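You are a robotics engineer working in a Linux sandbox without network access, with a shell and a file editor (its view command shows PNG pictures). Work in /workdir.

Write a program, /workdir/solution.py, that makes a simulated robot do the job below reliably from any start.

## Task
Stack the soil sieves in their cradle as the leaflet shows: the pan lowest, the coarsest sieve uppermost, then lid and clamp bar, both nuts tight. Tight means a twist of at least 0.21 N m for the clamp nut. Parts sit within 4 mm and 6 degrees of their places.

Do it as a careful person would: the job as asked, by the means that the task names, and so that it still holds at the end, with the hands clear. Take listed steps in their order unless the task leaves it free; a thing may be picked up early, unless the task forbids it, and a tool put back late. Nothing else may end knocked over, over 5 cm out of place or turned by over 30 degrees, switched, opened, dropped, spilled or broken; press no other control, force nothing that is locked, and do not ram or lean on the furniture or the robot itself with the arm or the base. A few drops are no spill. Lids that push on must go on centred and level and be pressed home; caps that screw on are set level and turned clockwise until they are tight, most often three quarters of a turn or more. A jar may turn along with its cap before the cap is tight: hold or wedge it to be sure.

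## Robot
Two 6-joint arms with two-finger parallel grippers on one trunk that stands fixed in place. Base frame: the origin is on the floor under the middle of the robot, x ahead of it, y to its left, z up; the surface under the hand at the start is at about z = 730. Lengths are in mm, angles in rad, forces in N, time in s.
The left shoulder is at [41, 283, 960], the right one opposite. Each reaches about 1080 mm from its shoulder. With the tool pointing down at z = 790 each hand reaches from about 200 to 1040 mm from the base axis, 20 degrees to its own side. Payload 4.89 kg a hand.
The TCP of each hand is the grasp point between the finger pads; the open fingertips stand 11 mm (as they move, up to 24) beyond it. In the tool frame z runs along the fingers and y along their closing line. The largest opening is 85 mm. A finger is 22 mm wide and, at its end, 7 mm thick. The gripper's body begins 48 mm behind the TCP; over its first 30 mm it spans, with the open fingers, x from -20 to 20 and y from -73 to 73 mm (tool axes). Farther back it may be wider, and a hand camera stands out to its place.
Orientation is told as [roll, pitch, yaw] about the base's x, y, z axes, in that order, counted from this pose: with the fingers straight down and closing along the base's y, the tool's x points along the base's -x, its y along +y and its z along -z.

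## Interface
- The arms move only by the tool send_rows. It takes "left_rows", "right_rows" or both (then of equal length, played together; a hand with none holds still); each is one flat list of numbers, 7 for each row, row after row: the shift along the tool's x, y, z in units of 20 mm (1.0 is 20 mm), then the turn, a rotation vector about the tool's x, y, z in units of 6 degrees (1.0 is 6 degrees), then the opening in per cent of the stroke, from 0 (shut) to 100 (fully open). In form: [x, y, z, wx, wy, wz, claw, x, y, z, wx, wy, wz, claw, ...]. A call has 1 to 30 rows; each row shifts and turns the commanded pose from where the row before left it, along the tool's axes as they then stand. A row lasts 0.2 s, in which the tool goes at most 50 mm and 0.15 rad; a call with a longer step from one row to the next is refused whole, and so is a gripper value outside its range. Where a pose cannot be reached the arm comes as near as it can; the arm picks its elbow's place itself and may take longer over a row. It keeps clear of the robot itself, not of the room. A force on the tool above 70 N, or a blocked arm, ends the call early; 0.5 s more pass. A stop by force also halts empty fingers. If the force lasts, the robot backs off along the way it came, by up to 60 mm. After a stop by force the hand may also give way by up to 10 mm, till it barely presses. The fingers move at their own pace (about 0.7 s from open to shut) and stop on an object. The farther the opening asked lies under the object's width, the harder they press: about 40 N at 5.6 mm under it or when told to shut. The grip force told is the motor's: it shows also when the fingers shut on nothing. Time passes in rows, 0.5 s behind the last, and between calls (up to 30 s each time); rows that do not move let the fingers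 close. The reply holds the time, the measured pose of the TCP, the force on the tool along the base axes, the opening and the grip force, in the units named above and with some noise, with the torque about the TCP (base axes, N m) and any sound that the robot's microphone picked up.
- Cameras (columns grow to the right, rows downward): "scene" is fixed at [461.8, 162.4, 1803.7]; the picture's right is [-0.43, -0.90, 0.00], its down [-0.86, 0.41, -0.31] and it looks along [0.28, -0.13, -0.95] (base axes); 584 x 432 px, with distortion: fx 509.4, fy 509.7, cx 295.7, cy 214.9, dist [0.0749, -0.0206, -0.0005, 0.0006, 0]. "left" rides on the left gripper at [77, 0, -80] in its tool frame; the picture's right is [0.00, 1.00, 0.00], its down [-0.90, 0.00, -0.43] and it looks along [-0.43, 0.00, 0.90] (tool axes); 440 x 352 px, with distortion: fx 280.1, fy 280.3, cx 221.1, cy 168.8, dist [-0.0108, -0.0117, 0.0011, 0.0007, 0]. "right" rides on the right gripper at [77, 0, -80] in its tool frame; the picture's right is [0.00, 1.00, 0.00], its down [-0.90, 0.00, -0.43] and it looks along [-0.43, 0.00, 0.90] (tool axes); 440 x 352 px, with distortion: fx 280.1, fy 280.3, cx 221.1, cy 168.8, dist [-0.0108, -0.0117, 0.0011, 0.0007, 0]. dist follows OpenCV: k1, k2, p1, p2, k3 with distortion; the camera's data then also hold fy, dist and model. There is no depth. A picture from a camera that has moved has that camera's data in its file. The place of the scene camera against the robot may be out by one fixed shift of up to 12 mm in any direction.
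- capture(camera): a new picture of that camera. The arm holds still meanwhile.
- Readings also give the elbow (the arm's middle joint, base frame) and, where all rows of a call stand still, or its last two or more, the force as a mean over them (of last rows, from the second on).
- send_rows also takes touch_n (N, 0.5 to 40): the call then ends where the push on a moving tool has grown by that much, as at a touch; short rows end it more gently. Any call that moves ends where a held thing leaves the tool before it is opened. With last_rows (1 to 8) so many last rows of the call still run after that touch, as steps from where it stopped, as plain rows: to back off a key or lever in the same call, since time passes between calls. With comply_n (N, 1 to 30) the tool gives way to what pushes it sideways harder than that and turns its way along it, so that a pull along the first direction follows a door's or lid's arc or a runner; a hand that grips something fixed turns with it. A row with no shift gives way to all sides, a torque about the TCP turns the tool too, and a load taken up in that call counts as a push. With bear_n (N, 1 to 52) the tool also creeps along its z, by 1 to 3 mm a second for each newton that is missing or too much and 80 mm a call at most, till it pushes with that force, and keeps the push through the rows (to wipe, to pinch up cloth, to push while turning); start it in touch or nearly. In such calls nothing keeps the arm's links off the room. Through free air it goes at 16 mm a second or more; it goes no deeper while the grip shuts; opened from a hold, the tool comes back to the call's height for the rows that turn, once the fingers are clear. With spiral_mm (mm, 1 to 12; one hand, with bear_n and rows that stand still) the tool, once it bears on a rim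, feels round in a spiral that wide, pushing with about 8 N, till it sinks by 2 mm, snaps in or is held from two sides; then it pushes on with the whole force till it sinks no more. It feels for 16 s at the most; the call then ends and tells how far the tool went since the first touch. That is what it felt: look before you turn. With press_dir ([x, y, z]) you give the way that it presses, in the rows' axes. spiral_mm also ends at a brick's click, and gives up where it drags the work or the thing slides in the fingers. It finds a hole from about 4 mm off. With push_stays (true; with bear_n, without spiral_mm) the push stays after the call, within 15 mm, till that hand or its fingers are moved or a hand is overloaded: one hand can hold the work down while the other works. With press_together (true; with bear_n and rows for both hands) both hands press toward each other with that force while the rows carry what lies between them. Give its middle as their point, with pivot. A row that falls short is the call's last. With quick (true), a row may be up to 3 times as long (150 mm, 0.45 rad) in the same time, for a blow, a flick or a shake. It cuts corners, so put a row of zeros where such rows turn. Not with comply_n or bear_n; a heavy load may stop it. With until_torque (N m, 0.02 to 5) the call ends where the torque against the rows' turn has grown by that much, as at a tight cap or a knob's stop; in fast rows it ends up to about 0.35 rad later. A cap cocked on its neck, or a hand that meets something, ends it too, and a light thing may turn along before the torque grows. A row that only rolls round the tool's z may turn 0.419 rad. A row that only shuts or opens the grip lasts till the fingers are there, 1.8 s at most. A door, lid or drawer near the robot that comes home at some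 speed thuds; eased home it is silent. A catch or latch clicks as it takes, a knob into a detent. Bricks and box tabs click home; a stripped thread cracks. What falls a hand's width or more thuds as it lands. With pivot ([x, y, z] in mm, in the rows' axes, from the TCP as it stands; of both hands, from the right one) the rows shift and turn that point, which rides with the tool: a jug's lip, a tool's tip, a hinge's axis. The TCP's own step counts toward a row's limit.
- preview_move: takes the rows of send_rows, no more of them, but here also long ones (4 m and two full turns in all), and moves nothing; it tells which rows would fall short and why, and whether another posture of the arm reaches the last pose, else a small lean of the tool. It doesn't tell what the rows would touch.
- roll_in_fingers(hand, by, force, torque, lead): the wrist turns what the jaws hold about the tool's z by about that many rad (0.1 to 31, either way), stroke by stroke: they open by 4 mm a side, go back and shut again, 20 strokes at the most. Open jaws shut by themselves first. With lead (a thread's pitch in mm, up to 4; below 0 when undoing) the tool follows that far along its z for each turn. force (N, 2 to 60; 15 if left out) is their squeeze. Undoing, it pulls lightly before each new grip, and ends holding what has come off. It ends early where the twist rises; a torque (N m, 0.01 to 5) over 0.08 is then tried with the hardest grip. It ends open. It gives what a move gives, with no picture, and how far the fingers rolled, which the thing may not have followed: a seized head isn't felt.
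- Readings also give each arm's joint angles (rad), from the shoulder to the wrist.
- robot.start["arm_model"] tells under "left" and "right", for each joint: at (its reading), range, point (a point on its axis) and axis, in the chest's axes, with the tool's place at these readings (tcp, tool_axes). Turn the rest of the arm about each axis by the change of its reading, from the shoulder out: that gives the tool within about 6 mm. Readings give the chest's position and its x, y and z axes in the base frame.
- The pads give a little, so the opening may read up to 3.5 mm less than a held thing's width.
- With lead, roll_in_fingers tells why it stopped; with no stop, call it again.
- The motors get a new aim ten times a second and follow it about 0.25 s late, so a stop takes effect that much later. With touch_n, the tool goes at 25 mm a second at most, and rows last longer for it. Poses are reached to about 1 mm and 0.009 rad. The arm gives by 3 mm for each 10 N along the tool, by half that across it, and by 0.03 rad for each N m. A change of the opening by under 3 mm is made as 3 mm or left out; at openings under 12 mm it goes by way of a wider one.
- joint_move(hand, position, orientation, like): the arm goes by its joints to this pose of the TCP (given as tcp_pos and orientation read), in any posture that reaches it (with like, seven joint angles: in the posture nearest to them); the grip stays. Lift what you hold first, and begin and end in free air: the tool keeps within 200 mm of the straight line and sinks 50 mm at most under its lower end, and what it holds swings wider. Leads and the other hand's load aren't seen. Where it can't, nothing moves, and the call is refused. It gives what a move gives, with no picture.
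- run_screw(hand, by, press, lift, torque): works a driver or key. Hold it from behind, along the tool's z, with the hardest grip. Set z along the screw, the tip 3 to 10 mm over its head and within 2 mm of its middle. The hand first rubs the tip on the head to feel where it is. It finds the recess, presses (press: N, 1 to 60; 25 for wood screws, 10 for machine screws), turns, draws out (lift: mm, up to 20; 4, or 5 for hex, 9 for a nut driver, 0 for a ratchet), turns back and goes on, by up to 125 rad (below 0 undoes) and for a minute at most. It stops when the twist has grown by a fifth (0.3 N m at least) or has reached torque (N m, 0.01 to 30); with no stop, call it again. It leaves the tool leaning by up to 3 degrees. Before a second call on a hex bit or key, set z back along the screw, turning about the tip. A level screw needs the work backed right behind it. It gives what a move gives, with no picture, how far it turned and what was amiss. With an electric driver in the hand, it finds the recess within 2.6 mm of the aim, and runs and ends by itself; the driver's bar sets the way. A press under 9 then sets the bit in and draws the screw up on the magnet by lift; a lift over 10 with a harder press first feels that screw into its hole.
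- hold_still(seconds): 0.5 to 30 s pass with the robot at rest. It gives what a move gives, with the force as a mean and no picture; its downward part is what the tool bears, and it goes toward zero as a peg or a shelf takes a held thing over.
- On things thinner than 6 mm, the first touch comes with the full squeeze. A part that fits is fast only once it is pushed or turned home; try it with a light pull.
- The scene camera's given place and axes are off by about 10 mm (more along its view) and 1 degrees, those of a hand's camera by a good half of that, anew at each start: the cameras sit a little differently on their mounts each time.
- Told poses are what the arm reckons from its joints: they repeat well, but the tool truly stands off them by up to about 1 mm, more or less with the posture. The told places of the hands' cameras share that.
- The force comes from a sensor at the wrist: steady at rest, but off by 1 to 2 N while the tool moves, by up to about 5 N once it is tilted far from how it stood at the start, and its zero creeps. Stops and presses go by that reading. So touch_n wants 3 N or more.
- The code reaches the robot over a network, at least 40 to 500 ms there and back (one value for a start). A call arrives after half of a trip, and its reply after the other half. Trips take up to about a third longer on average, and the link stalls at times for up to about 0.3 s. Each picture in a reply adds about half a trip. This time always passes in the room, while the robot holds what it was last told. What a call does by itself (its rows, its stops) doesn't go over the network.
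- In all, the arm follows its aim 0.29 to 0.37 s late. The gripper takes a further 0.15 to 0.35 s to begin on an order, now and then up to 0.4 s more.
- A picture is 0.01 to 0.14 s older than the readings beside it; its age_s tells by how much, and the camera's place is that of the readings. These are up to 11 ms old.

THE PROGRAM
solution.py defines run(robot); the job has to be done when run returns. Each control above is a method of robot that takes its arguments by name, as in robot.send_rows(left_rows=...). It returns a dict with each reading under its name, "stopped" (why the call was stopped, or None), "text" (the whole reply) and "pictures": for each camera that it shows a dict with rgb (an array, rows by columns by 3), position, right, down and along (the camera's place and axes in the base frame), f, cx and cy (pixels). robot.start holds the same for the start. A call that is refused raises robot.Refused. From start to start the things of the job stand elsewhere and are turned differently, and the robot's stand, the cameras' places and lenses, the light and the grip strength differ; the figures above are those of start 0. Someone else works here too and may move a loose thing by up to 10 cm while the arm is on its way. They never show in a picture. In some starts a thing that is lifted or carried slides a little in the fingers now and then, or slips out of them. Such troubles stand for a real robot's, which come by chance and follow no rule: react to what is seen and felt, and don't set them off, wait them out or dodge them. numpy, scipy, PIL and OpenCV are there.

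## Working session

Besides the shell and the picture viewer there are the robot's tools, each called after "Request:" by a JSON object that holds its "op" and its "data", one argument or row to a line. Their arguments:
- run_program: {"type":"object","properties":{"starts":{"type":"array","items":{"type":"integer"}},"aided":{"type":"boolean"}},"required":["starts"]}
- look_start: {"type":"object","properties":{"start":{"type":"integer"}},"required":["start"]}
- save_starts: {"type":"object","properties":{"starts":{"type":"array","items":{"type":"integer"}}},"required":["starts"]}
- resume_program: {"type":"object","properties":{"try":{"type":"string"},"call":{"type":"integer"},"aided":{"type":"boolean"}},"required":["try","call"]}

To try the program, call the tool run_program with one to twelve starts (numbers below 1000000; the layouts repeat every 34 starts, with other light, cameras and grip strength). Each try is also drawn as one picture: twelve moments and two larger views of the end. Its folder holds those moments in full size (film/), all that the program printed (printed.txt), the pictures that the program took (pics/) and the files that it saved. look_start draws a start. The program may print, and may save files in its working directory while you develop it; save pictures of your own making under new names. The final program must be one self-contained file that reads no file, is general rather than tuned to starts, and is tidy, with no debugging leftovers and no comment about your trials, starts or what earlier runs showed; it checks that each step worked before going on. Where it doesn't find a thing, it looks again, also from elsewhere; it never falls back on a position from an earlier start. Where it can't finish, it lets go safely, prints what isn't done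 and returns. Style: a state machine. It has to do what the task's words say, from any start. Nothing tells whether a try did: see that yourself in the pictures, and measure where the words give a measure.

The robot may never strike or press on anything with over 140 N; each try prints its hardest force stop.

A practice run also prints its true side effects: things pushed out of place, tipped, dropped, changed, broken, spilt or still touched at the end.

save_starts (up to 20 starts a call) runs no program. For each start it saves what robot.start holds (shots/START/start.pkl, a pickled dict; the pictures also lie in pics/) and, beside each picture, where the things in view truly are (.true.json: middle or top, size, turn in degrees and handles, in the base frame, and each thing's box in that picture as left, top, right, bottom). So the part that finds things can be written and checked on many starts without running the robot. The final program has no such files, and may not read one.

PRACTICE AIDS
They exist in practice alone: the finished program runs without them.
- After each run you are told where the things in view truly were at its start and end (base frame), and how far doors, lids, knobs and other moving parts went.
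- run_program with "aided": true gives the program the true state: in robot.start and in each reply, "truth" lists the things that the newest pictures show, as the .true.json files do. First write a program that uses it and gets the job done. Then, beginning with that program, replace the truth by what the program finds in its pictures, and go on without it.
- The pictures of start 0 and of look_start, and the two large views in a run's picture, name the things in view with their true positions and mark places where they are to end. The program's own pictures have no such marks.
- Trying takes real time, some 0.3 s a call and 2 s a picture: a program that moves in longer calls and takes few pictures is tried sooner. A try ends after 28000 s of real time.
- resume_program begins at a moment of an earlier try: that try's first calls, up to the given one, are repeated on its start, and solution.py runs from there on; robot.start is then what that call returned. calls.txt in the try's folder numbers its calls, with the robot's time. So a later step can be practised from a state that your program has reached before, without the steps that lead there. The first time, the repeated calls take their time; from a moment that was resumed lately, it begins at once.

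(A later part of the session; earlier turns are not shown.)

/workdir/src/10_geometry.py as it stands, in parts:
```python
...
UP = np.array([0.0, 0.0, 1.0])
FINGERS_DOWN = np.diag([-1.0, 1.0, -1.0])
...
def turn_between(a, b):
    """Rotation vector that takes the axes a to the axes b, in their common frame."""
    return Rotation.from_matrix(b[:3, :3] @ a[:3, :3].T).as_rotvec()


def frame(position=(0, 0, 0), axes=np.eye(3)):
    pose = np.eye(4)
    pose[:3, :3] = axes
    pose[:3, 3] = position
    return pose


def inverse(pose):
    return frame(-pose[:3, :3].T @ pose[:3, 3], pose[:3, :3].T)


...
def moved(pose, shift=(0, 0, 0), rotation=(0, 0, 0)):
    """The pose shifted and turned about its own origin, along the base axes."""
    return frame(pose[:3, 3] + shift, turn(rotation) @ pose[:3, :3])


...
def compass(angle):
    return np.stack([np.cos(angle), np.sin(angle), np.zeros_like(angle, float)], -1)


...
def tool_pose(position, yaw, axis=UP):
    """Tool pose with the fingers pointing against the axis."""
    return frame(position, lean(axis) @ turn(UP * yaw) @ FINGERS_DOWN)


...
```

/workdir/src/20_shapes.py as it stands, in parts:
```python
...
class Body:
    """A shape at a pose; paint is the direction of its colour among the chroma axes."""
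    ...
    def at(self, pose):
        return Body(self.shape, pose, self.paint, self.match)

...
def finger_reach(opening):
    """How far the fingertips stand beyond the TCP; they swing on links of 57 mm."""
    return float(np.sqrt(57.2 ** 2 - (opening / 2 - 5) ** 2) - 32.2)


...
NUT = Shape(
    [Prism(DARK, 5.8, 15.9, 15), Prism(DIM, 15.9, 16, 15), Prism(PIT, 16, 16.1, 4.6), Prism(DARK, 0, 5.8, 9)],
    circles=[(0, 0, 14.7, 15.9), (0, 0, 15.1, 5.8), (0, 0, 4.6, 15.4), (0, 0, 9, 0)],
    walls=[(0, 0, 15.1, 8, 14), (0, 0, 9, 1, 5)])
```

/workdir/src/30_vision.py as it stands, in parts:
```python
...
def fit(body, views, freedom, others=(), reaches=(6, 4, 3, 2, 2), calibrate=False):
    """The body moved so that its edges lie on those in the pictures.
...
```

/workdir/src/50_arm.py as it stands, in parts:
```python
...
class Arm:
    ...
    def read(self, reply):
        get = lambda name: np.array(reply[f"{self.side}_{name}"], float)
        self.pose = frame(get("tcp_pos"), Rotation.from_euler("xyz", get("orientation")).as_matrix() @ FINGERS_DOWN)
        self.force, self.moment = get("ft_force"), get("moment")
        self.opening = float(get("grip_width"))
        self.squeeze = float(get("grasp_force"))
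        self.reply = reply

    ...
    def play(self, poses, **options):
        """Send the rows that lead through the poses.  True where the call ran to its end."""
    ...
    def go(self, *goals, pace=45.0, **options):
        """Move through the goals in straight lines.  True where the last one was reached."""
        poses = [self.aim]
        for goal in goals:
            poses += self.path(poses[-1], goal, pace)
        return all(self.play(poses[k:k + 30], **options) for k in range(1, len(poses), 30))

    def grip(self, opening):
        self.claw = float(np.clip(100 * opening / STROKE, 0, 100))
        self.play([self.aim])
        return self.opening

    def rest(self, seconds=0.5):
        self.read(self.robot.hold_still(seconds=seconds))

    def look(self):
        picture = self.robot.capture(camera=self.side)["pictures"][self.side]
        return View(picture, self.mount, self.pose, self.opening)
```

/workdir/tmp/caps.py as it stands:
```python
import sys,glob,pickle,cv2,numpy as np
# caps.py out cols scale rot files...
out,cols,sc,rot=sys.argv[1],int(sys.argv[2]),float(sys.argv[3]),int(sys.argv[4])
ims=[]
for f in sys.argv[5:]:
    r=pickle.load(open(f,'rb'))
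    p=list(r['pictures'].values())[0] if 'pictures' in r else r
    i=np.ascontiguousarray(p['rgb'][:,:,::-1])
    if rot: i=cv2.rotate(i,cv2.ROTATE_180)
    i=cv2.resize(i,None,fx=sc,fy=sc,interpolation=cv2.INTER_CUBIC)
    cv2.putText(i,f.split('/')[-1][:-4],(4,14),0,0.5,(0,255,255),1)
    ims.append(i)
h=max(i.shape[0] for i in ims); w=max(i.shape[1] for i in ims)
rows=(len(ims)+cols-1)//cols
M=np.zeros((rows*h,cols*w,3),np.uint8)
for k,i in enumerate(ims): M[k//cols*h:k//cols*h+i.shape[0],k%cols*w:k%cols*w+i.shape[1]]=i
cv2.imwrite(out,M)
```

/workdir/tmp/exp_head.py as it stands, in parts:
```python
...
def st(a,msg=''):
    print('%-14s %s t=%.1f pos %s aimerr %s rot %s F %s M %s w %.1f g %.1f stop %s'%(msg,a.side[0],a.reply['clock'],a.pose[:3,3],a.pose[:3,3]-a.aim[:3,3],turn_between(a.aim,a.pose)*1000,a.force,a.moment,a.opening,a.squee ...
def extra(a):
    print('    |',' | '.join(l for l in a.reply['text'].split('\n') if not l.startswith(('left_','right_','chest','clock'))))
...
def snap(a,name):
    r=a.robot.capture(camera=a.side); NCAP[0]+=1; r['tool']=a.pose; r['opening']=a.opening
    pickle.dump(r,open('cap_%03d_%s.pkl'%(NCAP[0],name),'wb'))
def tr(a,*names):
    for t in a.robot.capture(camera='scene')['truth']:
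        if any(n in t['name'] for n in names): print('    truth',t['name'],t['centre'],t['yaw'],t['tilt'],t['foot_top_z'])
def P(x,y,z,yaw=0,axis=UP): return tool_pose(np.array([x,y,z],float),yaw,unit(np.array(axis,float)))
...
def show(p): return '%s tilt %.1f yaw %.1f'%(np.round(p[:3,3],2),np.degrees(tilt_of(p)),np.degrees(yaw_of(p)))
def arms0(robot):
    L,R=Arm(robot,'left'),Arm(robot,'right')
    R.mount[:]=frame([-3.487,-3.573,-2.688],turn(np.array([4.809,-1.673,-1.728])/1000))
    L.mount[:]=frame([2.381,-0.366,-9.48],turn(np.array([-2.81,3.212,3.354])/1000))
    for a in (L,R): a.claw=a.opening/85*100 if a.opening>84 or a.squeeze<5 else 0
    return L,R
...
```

```bash
cd /workdir && grep -v '^    |' runs/009_start0/printed.txt | cut -c1-200 | grep -v -e '^open' -e '^shut' -e '^lifted' -e cradle; ls runs/009_start0/*.pkl | head -60
```

```text
===== sieve pan
measured [846.3  351.17 738.05] tilt 0.2 yaw -0.0 0.79
down           l t=14.9 pos [847.3 350.5 760. ] aimerr [ 0.99 -0.75 -0.09] rot [1.68 1.77 2.  ] F [ 0.  -0.1  0.5] M [-0.01 -0.02  0.03] w 85.0 g 0.0 stop None
held [ -1.     0.81 -22.25] tilt 0.1 yaw -0.1 -> [ -1.18   0.28 -22.63] tilt 0.2 yaw -0.1 0.57
over           l t=24.8 pos [777.  -44.5 974.6] aimerr [-0.05 -0.49 -0.4 ] rot [ 3.77  3.43 -1.7 ] F [-0.1  0.4  0. ] M [-0.07 -0.05  0.01] w 79.4 g 38.8 stop None
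above          l t=26.7 pos [777.8 -44.6 825.1] aimerr [0. 0. 0.] rot [0. 0. 0.] F [-0.7  0.   0.3] M [-0.03 -0.11  0.01] w 43.0 g 2.1 stop stopped in row 7 (left hand): the held thing left the tool; 
touch          l t=33.4 pos [777.8 -44.9 769.7] aimerr [ 0.65 -0.81  0.07] rot [2.43 0.37 0.26] F [0.2 0.3 1.1] M [-0.05 -0.02  0.01] w 0.0 g 29.8 stop stopped in row 30 (left hand): the force on the 
   over seat [ 0.75 -0.89  5.45]
up             l t=41.8 pos [777.9 -44.6 974.9] aimerr [ 0.75 -0.51 -0.1 ] rot [2.43 0.37 0.26] F [-0.3 -0.4  0. ] M [ 0.04 -0.04 -0.03] w 84.7 g 0.1 stop None
    truth sieve pan [787.0, -41.0, 759.0] -76.0 9 [742.0, 776.0]
===== yellow
measured [ 705.02 -237.71  737.91] tilt 0.3 yaw 0.0 0.93
down           r t=56.7 pos [ 704.7 -237.   762.2] aimerr [-0.43  0.7   1.25] rot [ 2.47 -2.59  1.99] F [-0.1 -0.1  0.2] M [0.03 0.   0.01] w 85.0 g 0.0 stop None
held [  0.22  -0.76 -24.69] tilt 0.3 yaw -0.1 -> [  0.36  -0.21 -24.43] tilt 0.1 yaw -0.1 0.88
over           r t=65.5 pos [775.1 -41.6 975.7] aimerr [-0.98  0.48  0.7 ] rot [2.8  0.43 5.3 ] F [ 0.  -0.5 -0.7] M [ 0.1  -0.02  0.02] w 78.8 g 39.5 stop None
above          r t=68.0 pos [775.5 -41.6 798. ] aimerr [-0.58  0.48  1.31] rot [ 4.03 -2.96  2.3 ] F [-0.4 -0.3 -0.2] M [ 0.07 -0.02  0.02] w 78.8 g 39.8 stop None
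touch          r t=70.0 pos [775.5 -41.6 791.2] aimerr [-0.58  0.48 -0.01] rot [ 5.21 -1.35  2.29] F [-0.1 -0.2  0.5] M [0.01 0.   0.  ] w 78.8 g 39.3 stop stopped in row 7 (right hand): the force on 
   over seat [-0.58  0.48  8.51]
up             r t=73.7 pos [775.4 -41.6 974.7] aimerr [-0.68  0.48 -0.3 ] rot [ 5.21 -1.35  2.29] F [-0.1  0.  -0.9] M [ 0.01  0.   -0.01] w 85.0 g 0.1 stop None
    truth yellow soil sieve [779.0, -42.0, 779.0] -114.0 5 [761.0, 798.0]
===== blue
measured [813.25 189.26 738.01] tilt 0.1 yaw -0.0 0.70
down           l t=90.7 pos [814.  187.5 761.8] aimerr [ 0.73 -1.74  0.75] rot [ 1.42  0.86 -7.  ] F [-0.1 -0.2  0.5] M [ 0.02 -0.02  0.01] w 84.7 g 0.0 stop None
held [ -0.72   2.   -24.3 ] tilt 0.1 yaw 0.4 -> [ -0.71  -0.39 -24.55] tilt 0.2 yaw 0.4 0.88
over           l t=100.1 pos [776.3 -45.7 975.1] aimerr [-0.77 -2.5   0.1 ] rot [ 0.42 -2.8  -3.7 ] F [-0.2  0.3 -0.3] M [-0.08 -0.03 -0.03] w 79.4 g 39.6 stop None
above          l t=102.3 pos [776.7 -45.3 818.9] aimerr [-0.37 -2.1   0.6 ] rot [-1.19 -1.61 -3.7 ] F [-0.2  0.1  0.8] M [-0.05  0.01  0.  ] w 79.4 g 39.6 stop None
touch          l t=104.5 pos [776.7 -44.7 810.9] aimerr [-0.37 -1.5  -0.03] rot [-1.19 -1.61 -1.7 ] F [-0.3  0.   1.1] M [ 0.07 -0.09  0.01] w 79.4 g 39.3 stop stopped in row 7 (left hand): the force 
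   over seat [-0.37 -1.5   6.6 ]
up             l t=108.1 pos [777.1 -45.2 974.6] aimerr [ 0.03 -2.   -0.4 ] rot [ 0.42 -2.8  -1.7 ] F [-0.5 -0.1 -0.4] M [ 0.   -0.08  0.  ] w 85.0 g 0.1 stop None
    truth blue soil sieve [777.0, -44.0, 801.0] -31.0 0 [786.0, 815.0]
===== red
measured [ 950.07 -403.36  736.32] tilt 10.7 yaw -0.9 0.90
down           r t=124.4 pos [ 951.2 -407.6  760.1] aimerr [0.51 0.01 1.14] rot [-0.58 -1.98 -0.5 ] F [ 0.2  0.2 -0.6] M [0.   0.04 0.04] w 85.0 g 0.1 stop None
held [ -0.51   0.12 -24.64] tilt 0.1 yaw -0.9 -> [ -0.46  -0.3  -24.51] tilt 0.4 yaw -0.8 0.93
over           r t=134.3 pos [776.2 -42.2 975. ] aimerr [-0.59  0.29  0.  ] rot [-1.19 -1.61  0.3 ] F [-0.3 -0.3 -0.4] M [ 0.05 -0.05  0.  ] w 80.1 g 39.6 stop None
above          r t=136.3 pos [776.6 -42.5 840.3] aimerr [-0.19 -0.01 -0.34] rot [-1.19 -1.61 -1.7 ] F [-0.2 -0.3 -0.3] M [ 0.07 -0.02  0.02] w 79.4 g 38.8 stop None
touch          r t=138.4 pos [776.9 -42.6 832.8] aimerr [ 0.11 -0.11  0.09] rot [ 0.42 -2.8  -1.7 ] F [-0.1 -0.5  1.2] M [ 0.12 -0.02 -0.01] w 79.4 g 38.1 stop stopped in row 7 (right hand): the force
   over seat [ 0.11 -0.11  6.16]
up             r t=141.6 pos [776.7 -42.7 974.6] aimerr [-0.09 -0.21 -0.4 ] rot [-0.17 -3.6  -1.7 ] F [-0.3 -0.5 -0.2] M [ 0.09 -0.03 -0.02] w 85.0 g 0.2 stop None
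    truth red soil sieve [777.0, -43.0, 823.0] 94.0 1 [808.0, 837.0]
===== green
measured [643.41 375.97 736.14] tilt 10.9 yaw 1.1 0.76
down           l t=156.2 pos [640.3 375.5 759. ] aimerr [ 1.25 -0.77  0.23] rot [ 1.07  3.06 -6.04] F [-0.3 -0.1 -0.2] M [-0.02 -0.04  0.03] w 85.0 g 0.2 stop None
held [ -1.08   0.82 -23.45] tilt 0.2 yaw 1.4 -> [ -1.71   0.16 -23.53] tilt 2.4 yaw 1.0 0.69
over           l t=166.2 pos [775.6 -46.7 974.1] aimerr [0. 0. 0.] rot [0. 0. 0.] F [-0.4  0.1 -0.3] M [-0.04 -0.06 -0.01] w 79.4 g 39.2 stop None
above          l t=168.1 pos [778.2 -43.9 862. ] aimerr [0.65 0.34 0.55] rot [ 2.84 -4.57  2.3 ] F [-0.5 -0.3  0.2] M [ 0.02 -0.08  0.02] w 79.4 g 39.7 stop None
touch          l t=170.4 pos [777.8 -44.  853.3] aimerr [ 0.25  0.24 -0.03] rot [0.  0.  2.3] F [-0.6 -0.5  0.9] M [ 0.01 -0.06 -0.02] w 79.4 g 40.2 stop stopped in row 8 (left hand): the force on the
   over seat [0.25 0.24 5.85]
up             l t=173.5 pos [777.9 -44.1 974.6] aimerr [ 0.35  0.14 -0.4 ] rot [-1.18 -1.61  2.3 ] F [-0.8  0.1 -1. ] M [-0.03 -0.12 -0.04] w 85.0 g 0.0 stop None
    truth green soil sieve [777.0, -43.0, 845.0] -84.0 0 [830.0, 859.0]
===== orange
measured [ 819.36 -227.21  736.12] tilt 1.7 yaw -0.0 0.73
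down           r t=188.9 pos [ 820.4 -227.6  759. ] aimerr [ 0.44 -0.11 -0.15] rot [-0.13 -4.25  1.84] F [0.1 0.1 0. ] M [0.   0.01 0.03] w 85.0 g 0.1 stop None
held [ -0.54   0.11 -23.1 ] tilt 0.2 yaw -0.1 -> [  0.41  -0.05 -23.84] tilt 0.7 yaw -0.1 0.80
over           r t=198.0 pos [775.5 -41.7 974.6] aimerr [-0.45  0.47 -0.4 ] rot [-0.76 -4.41  3.3 ] F [-0.2 -0.3 -0.8] M [ 0.05 -0.03 -0.01] w 79.4 g 39.5 stop None
above          r t=199.6 pos [776.3 -42.  882.4] aimerr [ 0.35  0.17 -0.7 ] rot [-0.54 -5.81  5.31] F [-0.3  0.1 -0.4] M [ 0.03 -0.03  0.01] w 79.4 g 39.5 stop None
touch          r t=201.8 pos [775.7 -41.4 873.5] aimerr [-0.25  0.77  0.03] rot [ 0.05 -5.    5.31] F [-0.3 -0.1  0.8] M [ 0.11  0.   -0.01] w 79.4 g 39.8 stop stopped in row 8 (right hand): the force
   over seat [-0.25  0.77  4.4 ]
up             r t=205.0 pos [775.8 -42.4 975.1] aimerr [-0.15 -0.23  0.1 ] rot [ 0.05 -5.    5.31] F [-0.2  0.4 -0.3] M [-0.03 -0.02 -0.01] w 85.0 g 0.0 stop None
    truth orange soil sieve [777.0, -43.0, 866.0] -130.0 1 [852.0, 881.0]
===== purple
measured [682.86 250.39 735.37] tilt 2.2 yaw -0.0 0.59
down           l t=221.5 pos [683.2 248.5 757.8] aimerr [-0.32 -1.28 -0.59] rot [-0.56 -2.83 -2.37] F [-0.1 -0.4  0.7] M [ 0.02 -0.01  0.  ] w 85.0 g 0.1 stop None
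held [ -0.29   0.49 -23.07] tilt 0.3 yaw 0.1 -> [  0.44   0.14 -21.51] tilt 1.1 yaw 0.1 0.76
over           l t=230.9 pos [773.9 -44.2 973.6] aimerr [-1.94 -1.25 -1.4 ] rot [-0.41  2.8  -5.7 ] F [-0.9  0.5 -0.4] M [-0.1  -0.13  0.01] w 80.1 g 39.7 stop None
above          l t=232.3 pos [774.  -43.6 904.4] aimerr [-1.84 -0.65 -0.67] rot [-0.41  2.8  -5.7 ] F [-1.   0.4  0.1] M [-0.07 -0.12 -0.01] w 80.1 g 39.1 stop None
touch          l t=234.6 pos [774.4 -43.9 895.8] aimerr [-1.44 -0.95 -0.01] rot [-0.41  2.8  -5.7 ] F [-0.7  0.5  1.2] M [-0.05 -0.1  -0.01] w 80.1 g 39.8 stop stopped in row 8 (left hand): the force 
   over seat [-1.44 -0.95  4.73]
up             l t=237.6 pos [774.4 -43.7 974.1] aimerr [-1.44 -0.75 -0.9 ] rot [-0.41  2.8  -5.7 ] F [-0.8 -0.2 -0.7] M [-0.01 -0.1  -0.03] w 85.0 g 0.1 stop None
    truth purple soil sieve [775.0, -44.0, 888.0] -128.0 0 [874.0, 903.0]
===== sieve lid
measured [ 724.97 -383.27  737.13] tilt 0.1 yaw 0.0 0.77
down           r t=253.2 pos [ 725.4 -383.8  776.3] aimerr [ 0.48 -0.45  0.31] rot [-2.11 -1.54 -3.  ] F [-0.5  0.   0.1] M [ 0.02 -0.04  0.01] w 38.1 g 0.1 stop None
held [ -0.55   0.53 -39.17] tilt 0.1 yaw 0.2 -> [ -1.16  -0.11 -38.81] tilt 0.9 yaw 0.2 0.73
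over           r t=262.7 pos [777.3 -43.8 974.9] aimerr [ 0.05 -0.73 -0.1 ] rot [ 1.44 -4.79  0.31] F [-0.1 -0.4 -0.8] M [ 0.08 -0.02 -0.02] w 17.1 g 39.7 stop None
above          r t=263.9 pos [778.3 -44.1 943.3] aimerr [ 1.05 -1.03  0.13] rot [ 0.25 -6.4   0.31] F [-0.5  0.1 -0.6] M [ 0.   -0.06  0.03] w 17.1 g 40.1 stop None
touch          r t=266.0 pos [777.8 -44.4 934.2] aimerr [ 0.55 -1.33 -0.09] rot [-0.17 -3.6   0.3 ] F [-0.2 -0.1  0.5] M [0.01 0.01 0.01] w 17.1 g 39.1 stop stopped in row 7 (right hand): the force on
   over seat [ 0.55 -1.33  5.03]
up             r t=269.5 pos [777.6 -43.3 974.9] aimerr [ 0.35 -0.23 -0.1 ] rot [-0.17 -3.6   0.3 ] F [-0.2  0.1 -0.2] M [ 0.01 -0.02 -0.02] w 38.5 g 0.1 stop None
    truth sieve lid [778.0, -45.0, 910.0] 69.0 0 [896.0, 925.0]
===== clamp bar
measured [930.36 270.19 744.95] tilt 0.9 yaw -94.2 0.84
down           l t=285.6 pos [929.2 269.5 769.5] aimerr [-0.79 -0.81 -0.17] rot [ 5.67 -1.13 -3.9 ] F [-1.   0.3  0.5] M [-0.06 -0.15 -0.02] w 54.2 g 0.1 stop None
held [ -0.63   0.72 -24.77] tilt 0.3 yaw 0.2 -> [ -1.64   0.22 -24.32] tilt 0.6 yaw 0.3 0.64
over           l t=297.4 pos [775.9 -45.4 973.8] aimerr [-0.39 -0.66 -1.2 ] rot [ 7.21 -0.99 -3.48] F [-1.3  0.8 -1.9] M [-0.17 -0.17  0.  ] w 33.9 g 39.7 stop None
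above          l t=299.3 pos [775.5 -46.5 955.9] aimerr [-0.79 -1.76 -1.87] rot [ 7.21 -0.99 -3.48] F [-0.8  0.6 -1.3] M [-0.09 -0.14  0.01] w 33.9 g 40.3 stop None
touch          l t=301.4 pos [776.  -46.8 949.7] aimerr [-0.29 -2.06  0.1 ] rot [ 2.41 -2.69 -3.47] F [-1.1  0.7  0.9] M [-0.08 -0.14  0.  ] w 33.9 g 40.1 stop stopped in row 7 (left hand): the force 
   over seat [-0.29 -2.06 23.93]
up             l t=303.9 pos [775.7 -46.5 975.1] aimerr [-0.59 -1.76  0.1 ] rot [ 2.69 -4.67 -3.47] F [-1.1 -0.1 -0.2] M [ 0.   -0.14 -0.01] w 53.5 g 0.0 stop None
    truth clamp bar [777.0, -43.0, 910.0] -81.0 4 [902.0, 919.0]
runs/009_start0/cap_001_ pan_at.pkl
runs/009_start0/cap_002_ pan_held.pkl
runs/009_start0/cap_003_ pan_over.pkl
runs/009_start0/cap_004_ pan_above.pkl
runs/009_start0/cap_005_ pan_set.pkl
runs/009_start0/cap_006_ pan_after.pkl
runs/009_start0/cap_007_llow_at.pkl
runs/009_start0/cap_008_llow_held.pkl
runs/009_start0/cap_009_llow_over.pkl
runs/009_start0/cap_010_llow_above.pkl
runs/009_start0/cap_011_llow_set.pkl
runs/009_start0/cap_012_llow_after.pkl
runs/009_start0/cap_013_blue_at.pkl
runs/009_start0/cap_014_blue_held.pkl
runs/009_start0/cap_015_blue_over.pkl
runs/009_start0/cap_016_blue_above.pkl
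runs/009_start0/cap_017_blue_set.pkl
runs/009_start0/cap_018_blue_after.pkl
runs/009_start0/cap_019_red_at.pkl
runs/009_start0/cap_020_red_held.pkl
runs/009_start0/cap_021_red_over.pkl
runs/009_start0/cap_022_red_above.pkl
runs/009_start0/cap_023_red_set.pkl
runs/009_start0/cap_024_red_after.pkl
runs/009_start0/cap_025_reen_at.pkl
runs/009_start0/cap_026_reen_held.pkl
runs/009_start0/cap_027_reen_over.pkl
runs/009_start0/cap_028_reen_above.pkl
runs/009_start0/cap_029_reen_set.pkl
runs/009_start0/cap_030_reen_after.pkl
runs/009_start0/cap_031_ange_at.pkl
runs/009_start0/cap_032_ange_held.pkl
runs/009_start0/cap_033_ange_over.pkl
runs/009_start0/cap_034_ange_above.pkl
runs/009_start0/cap_035_ange_set.pkl
runs/009_start0/cap_036_ange_after.pkl
runs/009_start0/cap_037_rple_at.pkl
runs/009_start0/cap_038_rple_held.pkl
runs/009_start0/cap_039_rple_over.pkl
runs/009_start0/cap_040_rple_above.pkl
runs/009_start0/cap_041_rple_set.pkl
runs/009_start0/cap_042_rple_after.pkl
runs/009_start0/cap_043_ lid_at.pkl
runs/009_start0/cap_044_ lid_held.pkl
runs/009_start0/cap_045_ lid_over.pkl
runs/009_start0/cap_046_ lid_above.pkl
runs/009_start0/cap_047_ lid_set.pkl
runs/009_start0/cap_048_ lid_after.pkl
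runs/009_start0/cap_049_ bar_at.pkl
runs/009_start0/cap_050_ bar_held.pkl
runs/009_start0/cap_051_ bar_over.pkl
runs/009_start0/cap_052_ bar_above.pkl
runs/009_start0/cap_053_ bar_set.pkl
runs/009_start0/cap_054_ bar_after.pkl
```

View /workdir/runs/009_start0/film.png

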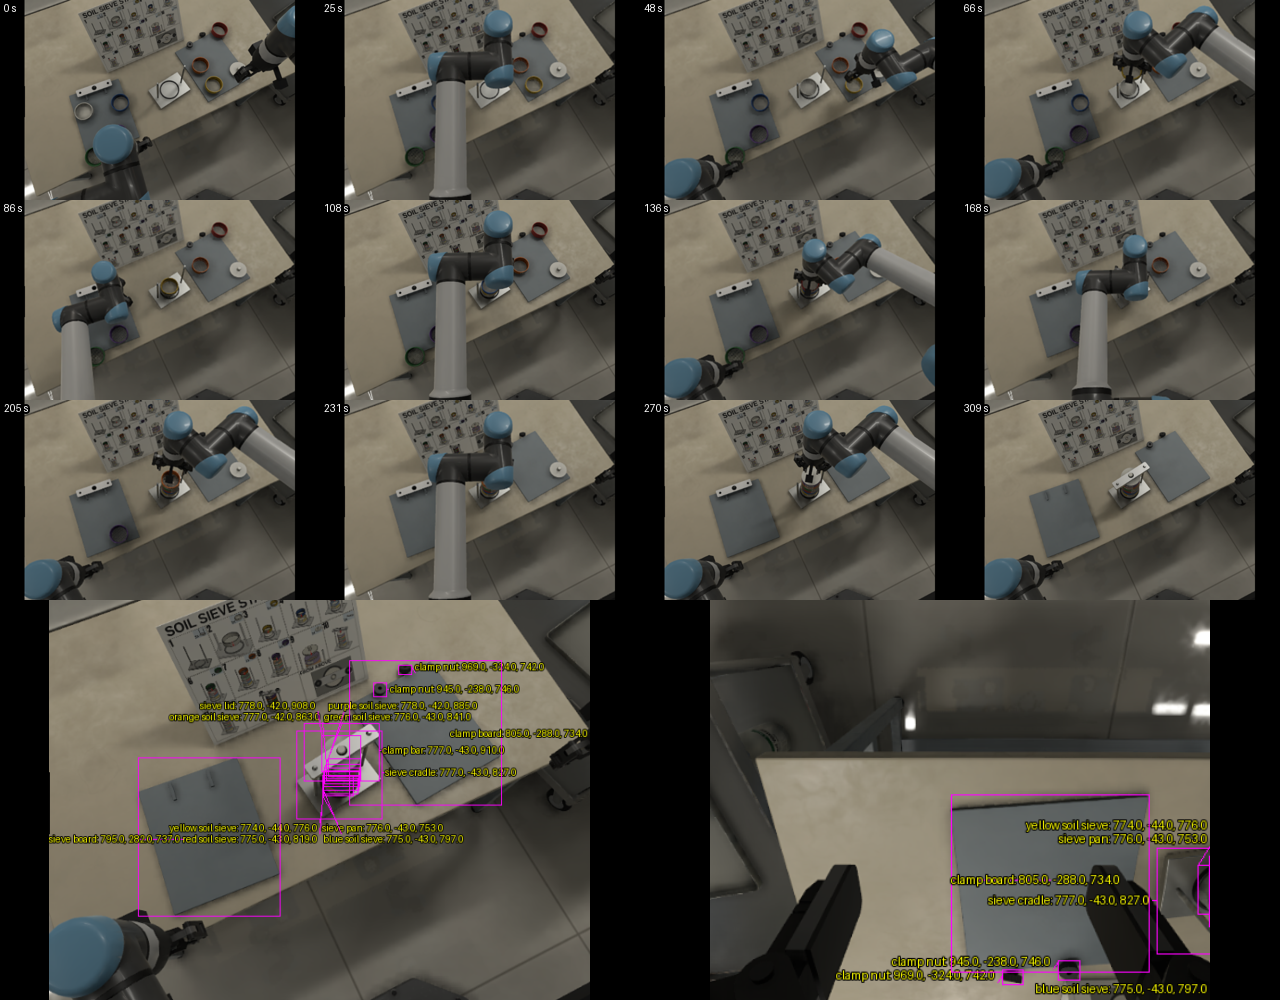

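```bash
cd /workdir && grep 'held thing' runs/009_start0/printed.txt | cut -c150-; python3 tmp/caps.py tmp/a.png 4 1.1 1 runs/009_start0/cap_00[2346]* runs/009_start0/cap_04[348]* runs/009_start0/cap_049* runs/009_start0/cap_05[0234]*
```

```text
n row 7 (left hand): the held thing left the tool; the commanded pose is now the measured one
```

View /workdir/tmp/a.png

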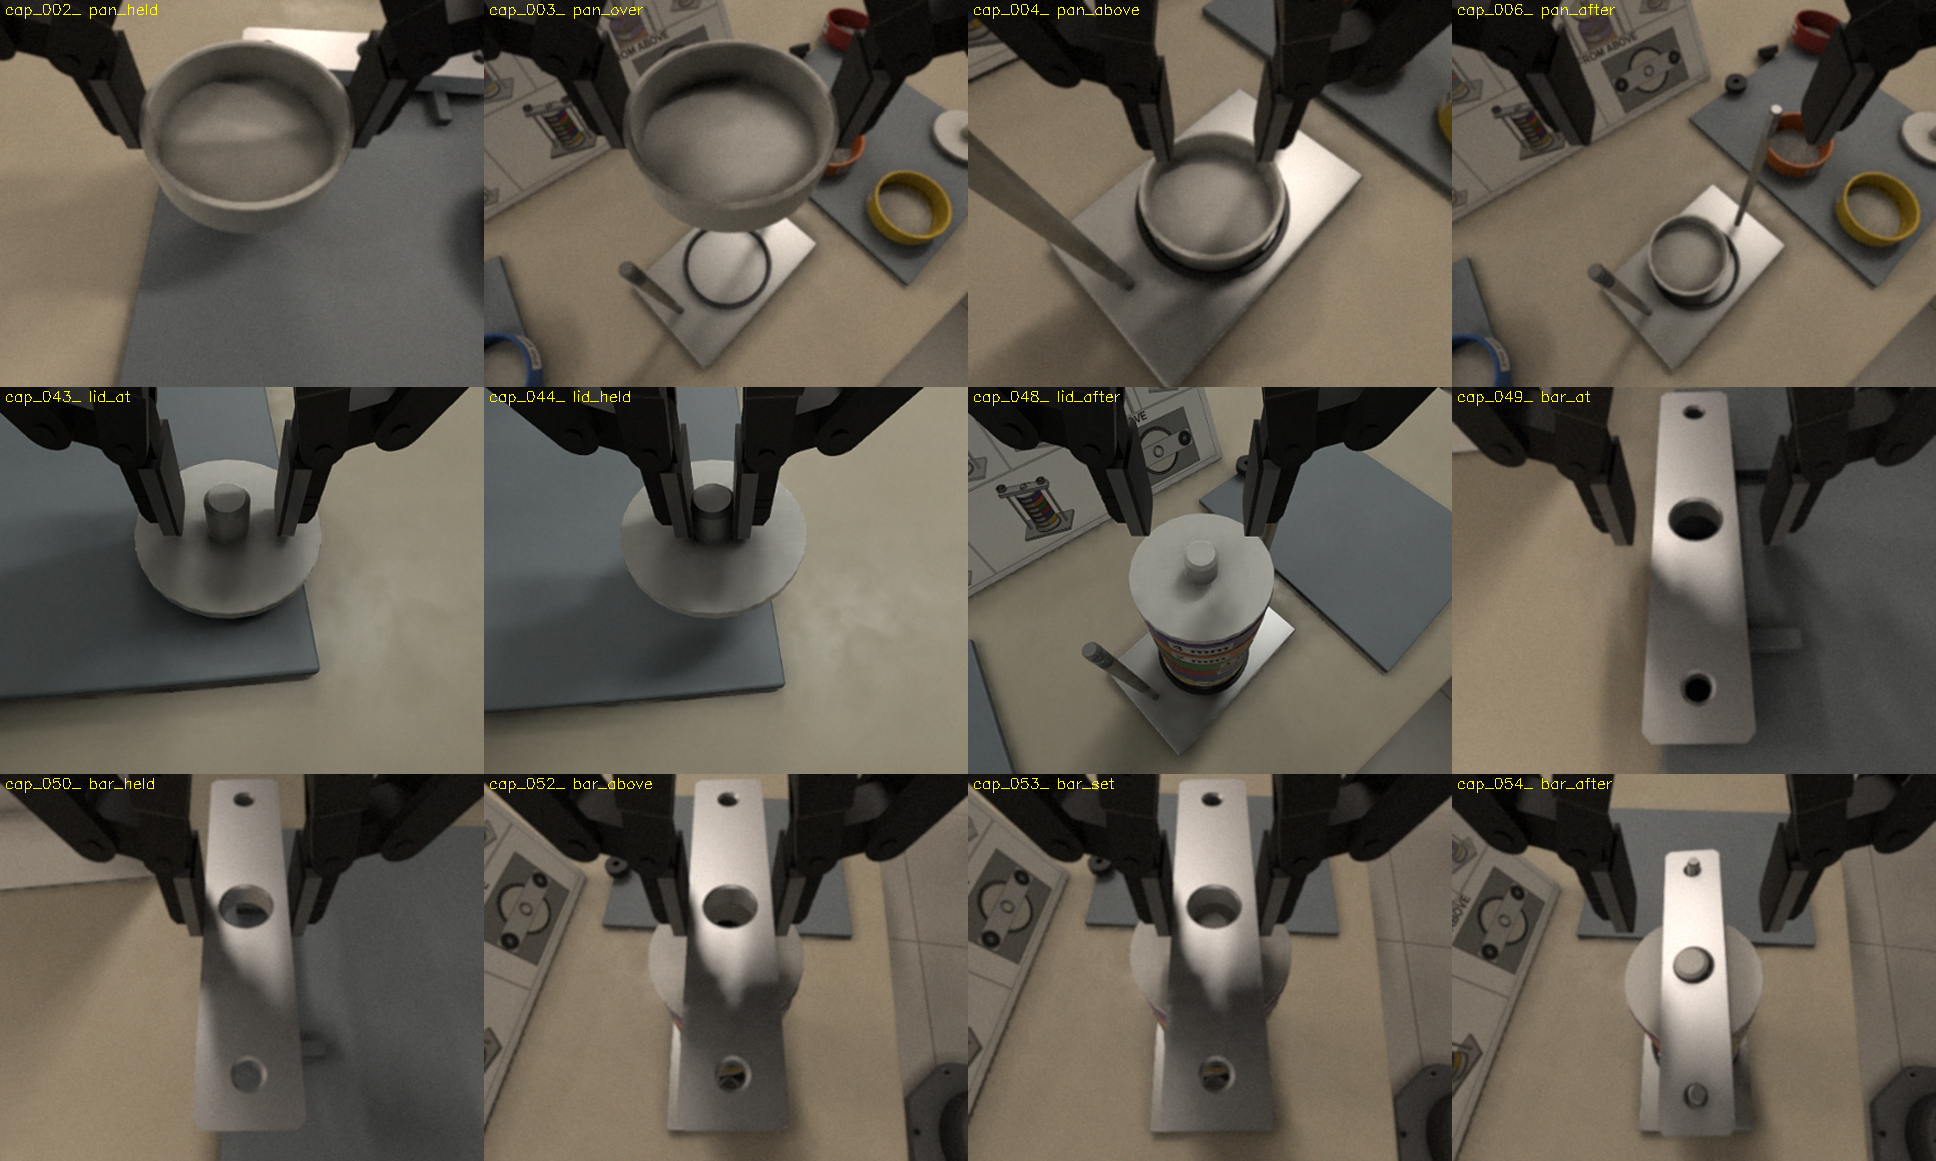

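```bash
cd /workdir && cat > tmp/e5.py <<'E'
def settle(a,goal,n=4):
    for k in range(n):
        e=goal[:3,3]-a.pose[:3,3]; r=turn_between(a.pose,goal)
        print('     settle',e,r*1000)
        if np.linalg.norm(e[:2])<0.3 and np.linalg.norm(r)<0.005: break
        a.play([moved(a.aim,e,r)])
def run(robot):
    L,R=arms0(robot); a=R
    CR=np.array([776.25,-42.46,730]); cy=np.radians(-81.4)
    pose=frame([945,-238,738]); a.grip(50)
    a.go(P(800,-238,900),P(900,-238,850))
    vs=[]
    for y in (0,1.0):
        a.go(P(930,-238,800,y)); vs.append(a.look()); snap(a,'nut')
    b=fit(Body(NUT,pose),vs,(5,5,5,.1,.1,1e-4)); print(show(b.pose),b.match)
    g=tool_pose(b.pose[:3,3]+UP*(5+finger_reach(30)),0)
    a.go(moved(g,UP*20)); settle(a,moved(g,UP*20))
    a.go(moved(a.aim,-UP*20),pace=4,touch_n=4); st(a,'down'); snap(a,'at')
    a.grip(0); st(a,'shut'); held=inverse(a.pose)@b.pose
    a.go(moved(a.aim,UP*20),pace=10); a.rest(); st(a,'lifted')
    v=a.look(); snap(a,'held')
    hb=fit(b.at(a.pose@held),[v],(2,2,2,.03,.03,1e-4)); h2=inverse(a.pose)@hb.pose; F=frame(axes=FINGERS_DOWN)
    print('held',show(F@held),'->',show(F@h2),'%.2f'%hb.match)
    post=CR+66*compass(np.array(cy))+UP*195
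    g=tool_pose(np.zeros(3),0); g[:3,3]=post-g[:3,:3]@h2[:3,3]
    a.go(P(750,-238,850),P(750,-238,975),moved(g,UP*20)); snap(a,'over')
    a.go(moved(g,UP*5)); settle(a,moved(g,UP*5)); snap(a,'above')
    a.go(moved(a.aim,-UP*20),pace=1.5,touch_n=4); st(a,'touch'); print('   over top',a.pose[:3,3]-g[:3,3]); extra(a); snap(a,'set'); tr(a,'nut','cradle','bar')
    a.rest(); st(a,'rest')
    for k in range(6):
        a.read(robot.roll_in_fingers(hand='right',by=6.28 if k<2 else 25,lead=1.25,torque=0.3,force=15)); a.aim=a.pose
        st(a,'rolled'); extra(a); print({k:v for k,v in a.reply.items() if not k.startswith(('left_','right_','chest','text','truth','pictures'))}); print('   over top',a.pose[:3,3]-g[:3,3]); snap(a,'roll'); tr(a,'nut','cradle','bar')
        if k>=2 and a.reply['stopped']: break
    a.grip(60); a.go(moved(a.aim,UP*30)); snap(a,'after')
E
tmp/mk.sh tmp/e5.py; tail -3 runs/009_start0/calls.txt
```

```text
234 304.1 s capture
235 305.7 s send_rows
236 308.6 s send_rows
```

Request:
{"op": "resume_program", "data": {
  "try": "009_start0",
  "call": 236,
  "aided": true
}}

```text
start 0: the program ran to its end; ended at 482 s after 42 calls; force stops 0; side effects: none; picture: runs/010_start0/film.png
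truly, at the start (base frame, mm): sieve cradle middle [777.0, -43.0, 827.0], turned -81.0 degrees; sieve pan middle [847.0, 352.0, 749.0], turned -67.0 degrees; yellow soil sieve middle [706.0, -238.0, 752.0], turned -76.0 degrees; blue soil sieve middle [814.0, 190.0, 752.0], turned 5.0 degrees; red soil sieve middle [951.0, -406.0, 750.0], turned 134.0 degrees; green soil sieve middle [641.0, 376.0, 750.0], turned -49.0 degrees; orange soil sieve middle [820.0, -228.0, 752.0], turned -93.0 degrees; purple soil sieve middle [684.0, 250.0, 752.0], turned -91.0 degrees; sieve lid middle [725.0, -384.0, 752.0], turned 106.0 degrees; clamp bar middle [931.0, 270.0, 751.0], turned -94.0 degrees; clamp nut middle [945.0, -238.0, 746.0], turned 154.0 degrees; clamp nut middle [969.0, -324.0, 742.0], turned -122.0 degrees; clamp board middle [805.0, -288.0, 734.0], turned -85.0 degrees; sieve board middle [795.0, 282.0, 737.0], turned -94.0 degrees
truly, at the end (base frame, mm): sieve cradle middle [777.0, -43.0, 827.0], turned -81.0 degrees; sieve pan middle [776.0, -43.0, 753.0], turned -66.0 degrees; yellow soil sieve middle [773.0, -44.0, 776.0], turned -109.0 degrees; blue soil sieve middle [774.0, -44.0, 798.0], turned -28.0 degrees; red soil sieve middle [775.0, -44.0, 820.0], turned 96.0 degrees; green soil sieve middle [776.0, -43.0, 842.0], turned -82.0 degrees; orange soil sieve middle [776.0, -43.0, 864.0], turned -127.0 degrees; purple soil sieve middle [777.0, -43.0, 886.0], turned -126.0 degrees; sieve lid middle [778.0, -43.0, 911.0], turned 70.0 degrees; clamp bar middle [777.0, -44.0, 917.0], turned -81.0 degrees; clamp nut middle [787.0, -109.0, 922.0], turned -104.0 degrees; clamp nut middle [969.0, -324.0, 742.0], turned -122.0 degrees; clamp board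 middle [805.0, -288.0, 734.0], turned -85.0 degrees; leaflet middle [1084.0, -21.0, 863.0], turned -90.0 degrees; sieve board middle [795.0, 282.0, 737.0], turned -94.0 degrees
ht joints allow a turn about the tool's z of: [2.793, -3.142] | stopped in row 9 (right hand): the force on the tool changed by as much as was asked; the commanded pose now lies on the row's line, as far along as the tool got
    truth sieve cradle [777.0, -43.0, 827.0] -81.0 0 [730.0, 925.0]
    truth clamp bar [777.0, -43.0, 910.0] -81.0 4 [901.0, 919.0]
    truth clamp nut [787.0, -108.0, 928.0] 155.0 0 [920.0, 936.0]
    truth clamp nut [969.0, -324.0, 742.0] -122.0 37 [723.0, 760.0]
rest           r t=338.3 pos [ 786.6 -108.   950.2] aimerr [-0.23 -0.12 -0.05] rot [-2.    3.01  1.  ] F [0.1 0.  0. ] M [0.03 0.02 0.01] w 30.1 g 39.7 stop None
rolled         r t=369.7 pos [ 786.2 -108.1  949.1] aimerr [0. 0. 0.] rot [0. 0. 0.] F [-0.4  0.2 -0.1] M [-0.02 -0.05  0.  ] w 44.8 g 0.1 stop None
    | fingers rolled: 6.283 | strokes: 4
{'stopped': None, 'clock': 369.7, 'fingers rolled': 6.283, 'strokes': 4}
   over top [-0.59 -0.3  -5.43]
    truth sieve cradle [777.0, -43.0, 827.0] -81.0 0 [730.0, 925.0]
    truth clamp bar [777.0, -43.0, 910.0] -81.0 4 [901.0, 919.0]
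    truth clamp nut [787.0, -108.0, 927.0] 156.0 0 [919.0, 935.0]
    truth clamp nut [969.0, -324.0, 742.0] -122.0 37 [723.0, 760.0]
rolled         r t=400.6 pos [ 786.3 -107.8  948.4] aimerr [0. 0. 0.] rot [0. 0. 0.] F [ 0.2  0.  -0.1] M [0.05 0.04 0.  ] w 44.8 g 0.1 stop None
    | fingers rolled: 6.283 | strokes: 4
{'stopped': None, 'clock': 400.6, 'fingers rolled': 6.283, 'strokes': 4}
   over top [-0.49 -0.   -6.13]
    truth sieve cradle [777.0, -43.0, 827.0] -81.0 0 [730.0, 925.0]
    truth clamp bar [777.0, -43.0, 911.0] -81.0 4 [903.0, 918.0]
    truth clamp nut [787.0, -109.0, 926.0] 156.0 0 [918.0, 934.0]
    truth clamp nut [969.0, -324.0, 742.0] -122.0 37 [723.0, 760.0]
rolled         r t=479.8 pos [ 786.4 -107.5  945.3] aimerr [0. 0. 0.] rot [0. 0. 0.] F [-0.3 -0.3 -0.1] M [ 0.05 -0.06  0.  ] w 44.8 g 0.1 stop the twist at the wrist rose to the torque asked for
    | fingers rolled: 16.371 | strokes: 8 | stopped: the twist at the wrist rose to the torque asked for
{'stopped': 'the twist at the wrist rose to the torque asked for', 'clock': 479.8, 'fingers rolled': 16.371, 'strokes': 8}
   over top [-0.39  0.3  -9.23]
    truth sieve cradle [777.0, -43.0, 827.0] -81.0 0 [730.0, 925.0]
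    truth clamp bar [777.0, -44.0, 917.0] -81.0 9 [898.0, 935.0]
    truth clamp nut [787.0, -109.0, 922.0] -104.0 0 [914.0, 930.0]
    truth clamp nut [969.0, -324.0, 742.0] -122.0 37 [723.0, 760.0]
```

```bash
cd /workdir && head -24 runs/010_start0/printed.txt | cut -c1-220; python3 tmp/caps.py tmp/a.png 4 1.1 1 runs/010_start0/cap_*
```

```text
[ 944.24 -237.51  737.89] tilt 0.8 yaw -0.0 0.7997147254540915
     settle [ 0.74 -0.41 -0.39] [0. 2. 0.]
     settle [-0.36 -0.01  0.51] [0. 2. 0.]
     settle [-0.26 -0.01 -0.39] [-0.  2. -2.]
down           r t=322.7 pos [ 944.8 -237.6  767.1] aimerr [ 0.19  0.33 -0.02] rot [ 0.01 -6.    2.  ] F [ 0.2 -0.1  0.1] M [0.04 0.04 0.03] w 50.0 g 0.1 stop None
shut           r t=324.3 pos [ 944.5 -238.5  767.8] aimerr [-0.11 -0.57  0.68] rot [ 0.01 -6.    2.  ] F [ 0.  -0.3  2.2] M [0.02 0.   0.02] w 30.1 g 39.9 stop None
lifted         r t=326.5 pos [ 944.2 -238.2  787. ] aimerr [-0.41 -0.27 -0.12] rot [ 1. -4.  2.] F [ 0.  -0.1 -0.7] M [0.04 0.01 0.  ] w 30.1 g 40.0 stop None
held [ -0.32   0.99 -29.91] tilt 0.8 yaw -0.1 -> [ -0.67   0.08 -29.53] tilt 1.0 yaw -0.1 0.84
     settle [ 0.59 -0.5  -0.17] [-1. -0. -2.]
     settle [-0.51  0.   -0.17] [-1. -0. -2.]
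     settle [-0.51  0.   -0.07] [-1. -0. -2.]
     settle [0.49 0.4  0.23] [-2.    0.01  7.  ]
touch          r t=337.0 pos [ 786.6 -108.   950.2] aimerr [-0.23 -0.12 -0.05] rot [-2.    3.01  1.  ] F [0.  0.1 0.2] M [0.03 0.01 0.  ] w 30.1 g 40.4 stop stopped in row 9 (right hand): the force on the tool changed by
   over top [-0.19 -0.2  -4.33]
    | right joints allow a turn about the tool's z of: [2.793, -3.142] | stopped in row 9 (right hand): the force on the tool changed by as much as was asked; the commanded pose now lies on the row's line, as far along a
    truth sieve cradle [777.0, -43.0, 827.0] -81.0 0 [730.0, 925.0]
    truth clamp bar [777.0, -43.0, 910.0] -81.0 4 [901.0, 919.0]
    truth clamp nut [787.0, -108.0, 928.0] 155.0 0 [920.0, 936.0]
    truth clamp nut [969.0, -324.0, 742.0] -122.0 37 [723.0, 760.0]
rest           r t=338.3 pos [ 786.6 -108.   950.2] aimerr [-0.23 -0.12 -0.05] rot [-2.    3.01  1.  ] F [0.1 0.  0. ] M [0.03 0.02 0.01] w 30.1 g 39.7 stop None
rolled         r t=369.7 pos [ 786.2 -108.1  949.1] aimerr [0. 0. 0.] rot [0. 0. 0.] F [-0.4  0.2 -0.1] M [-0.02 -0.05  0.  ] w 44.8 g 0.1 stop None
    | fingers rolled: 6.283 | strokes: 4
{'stopped': None, 'clock': 369.7, 'fingers rolled': 6.283, 'strokes': 4}
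   over top [-0.59 -0.3  -5.43]
```

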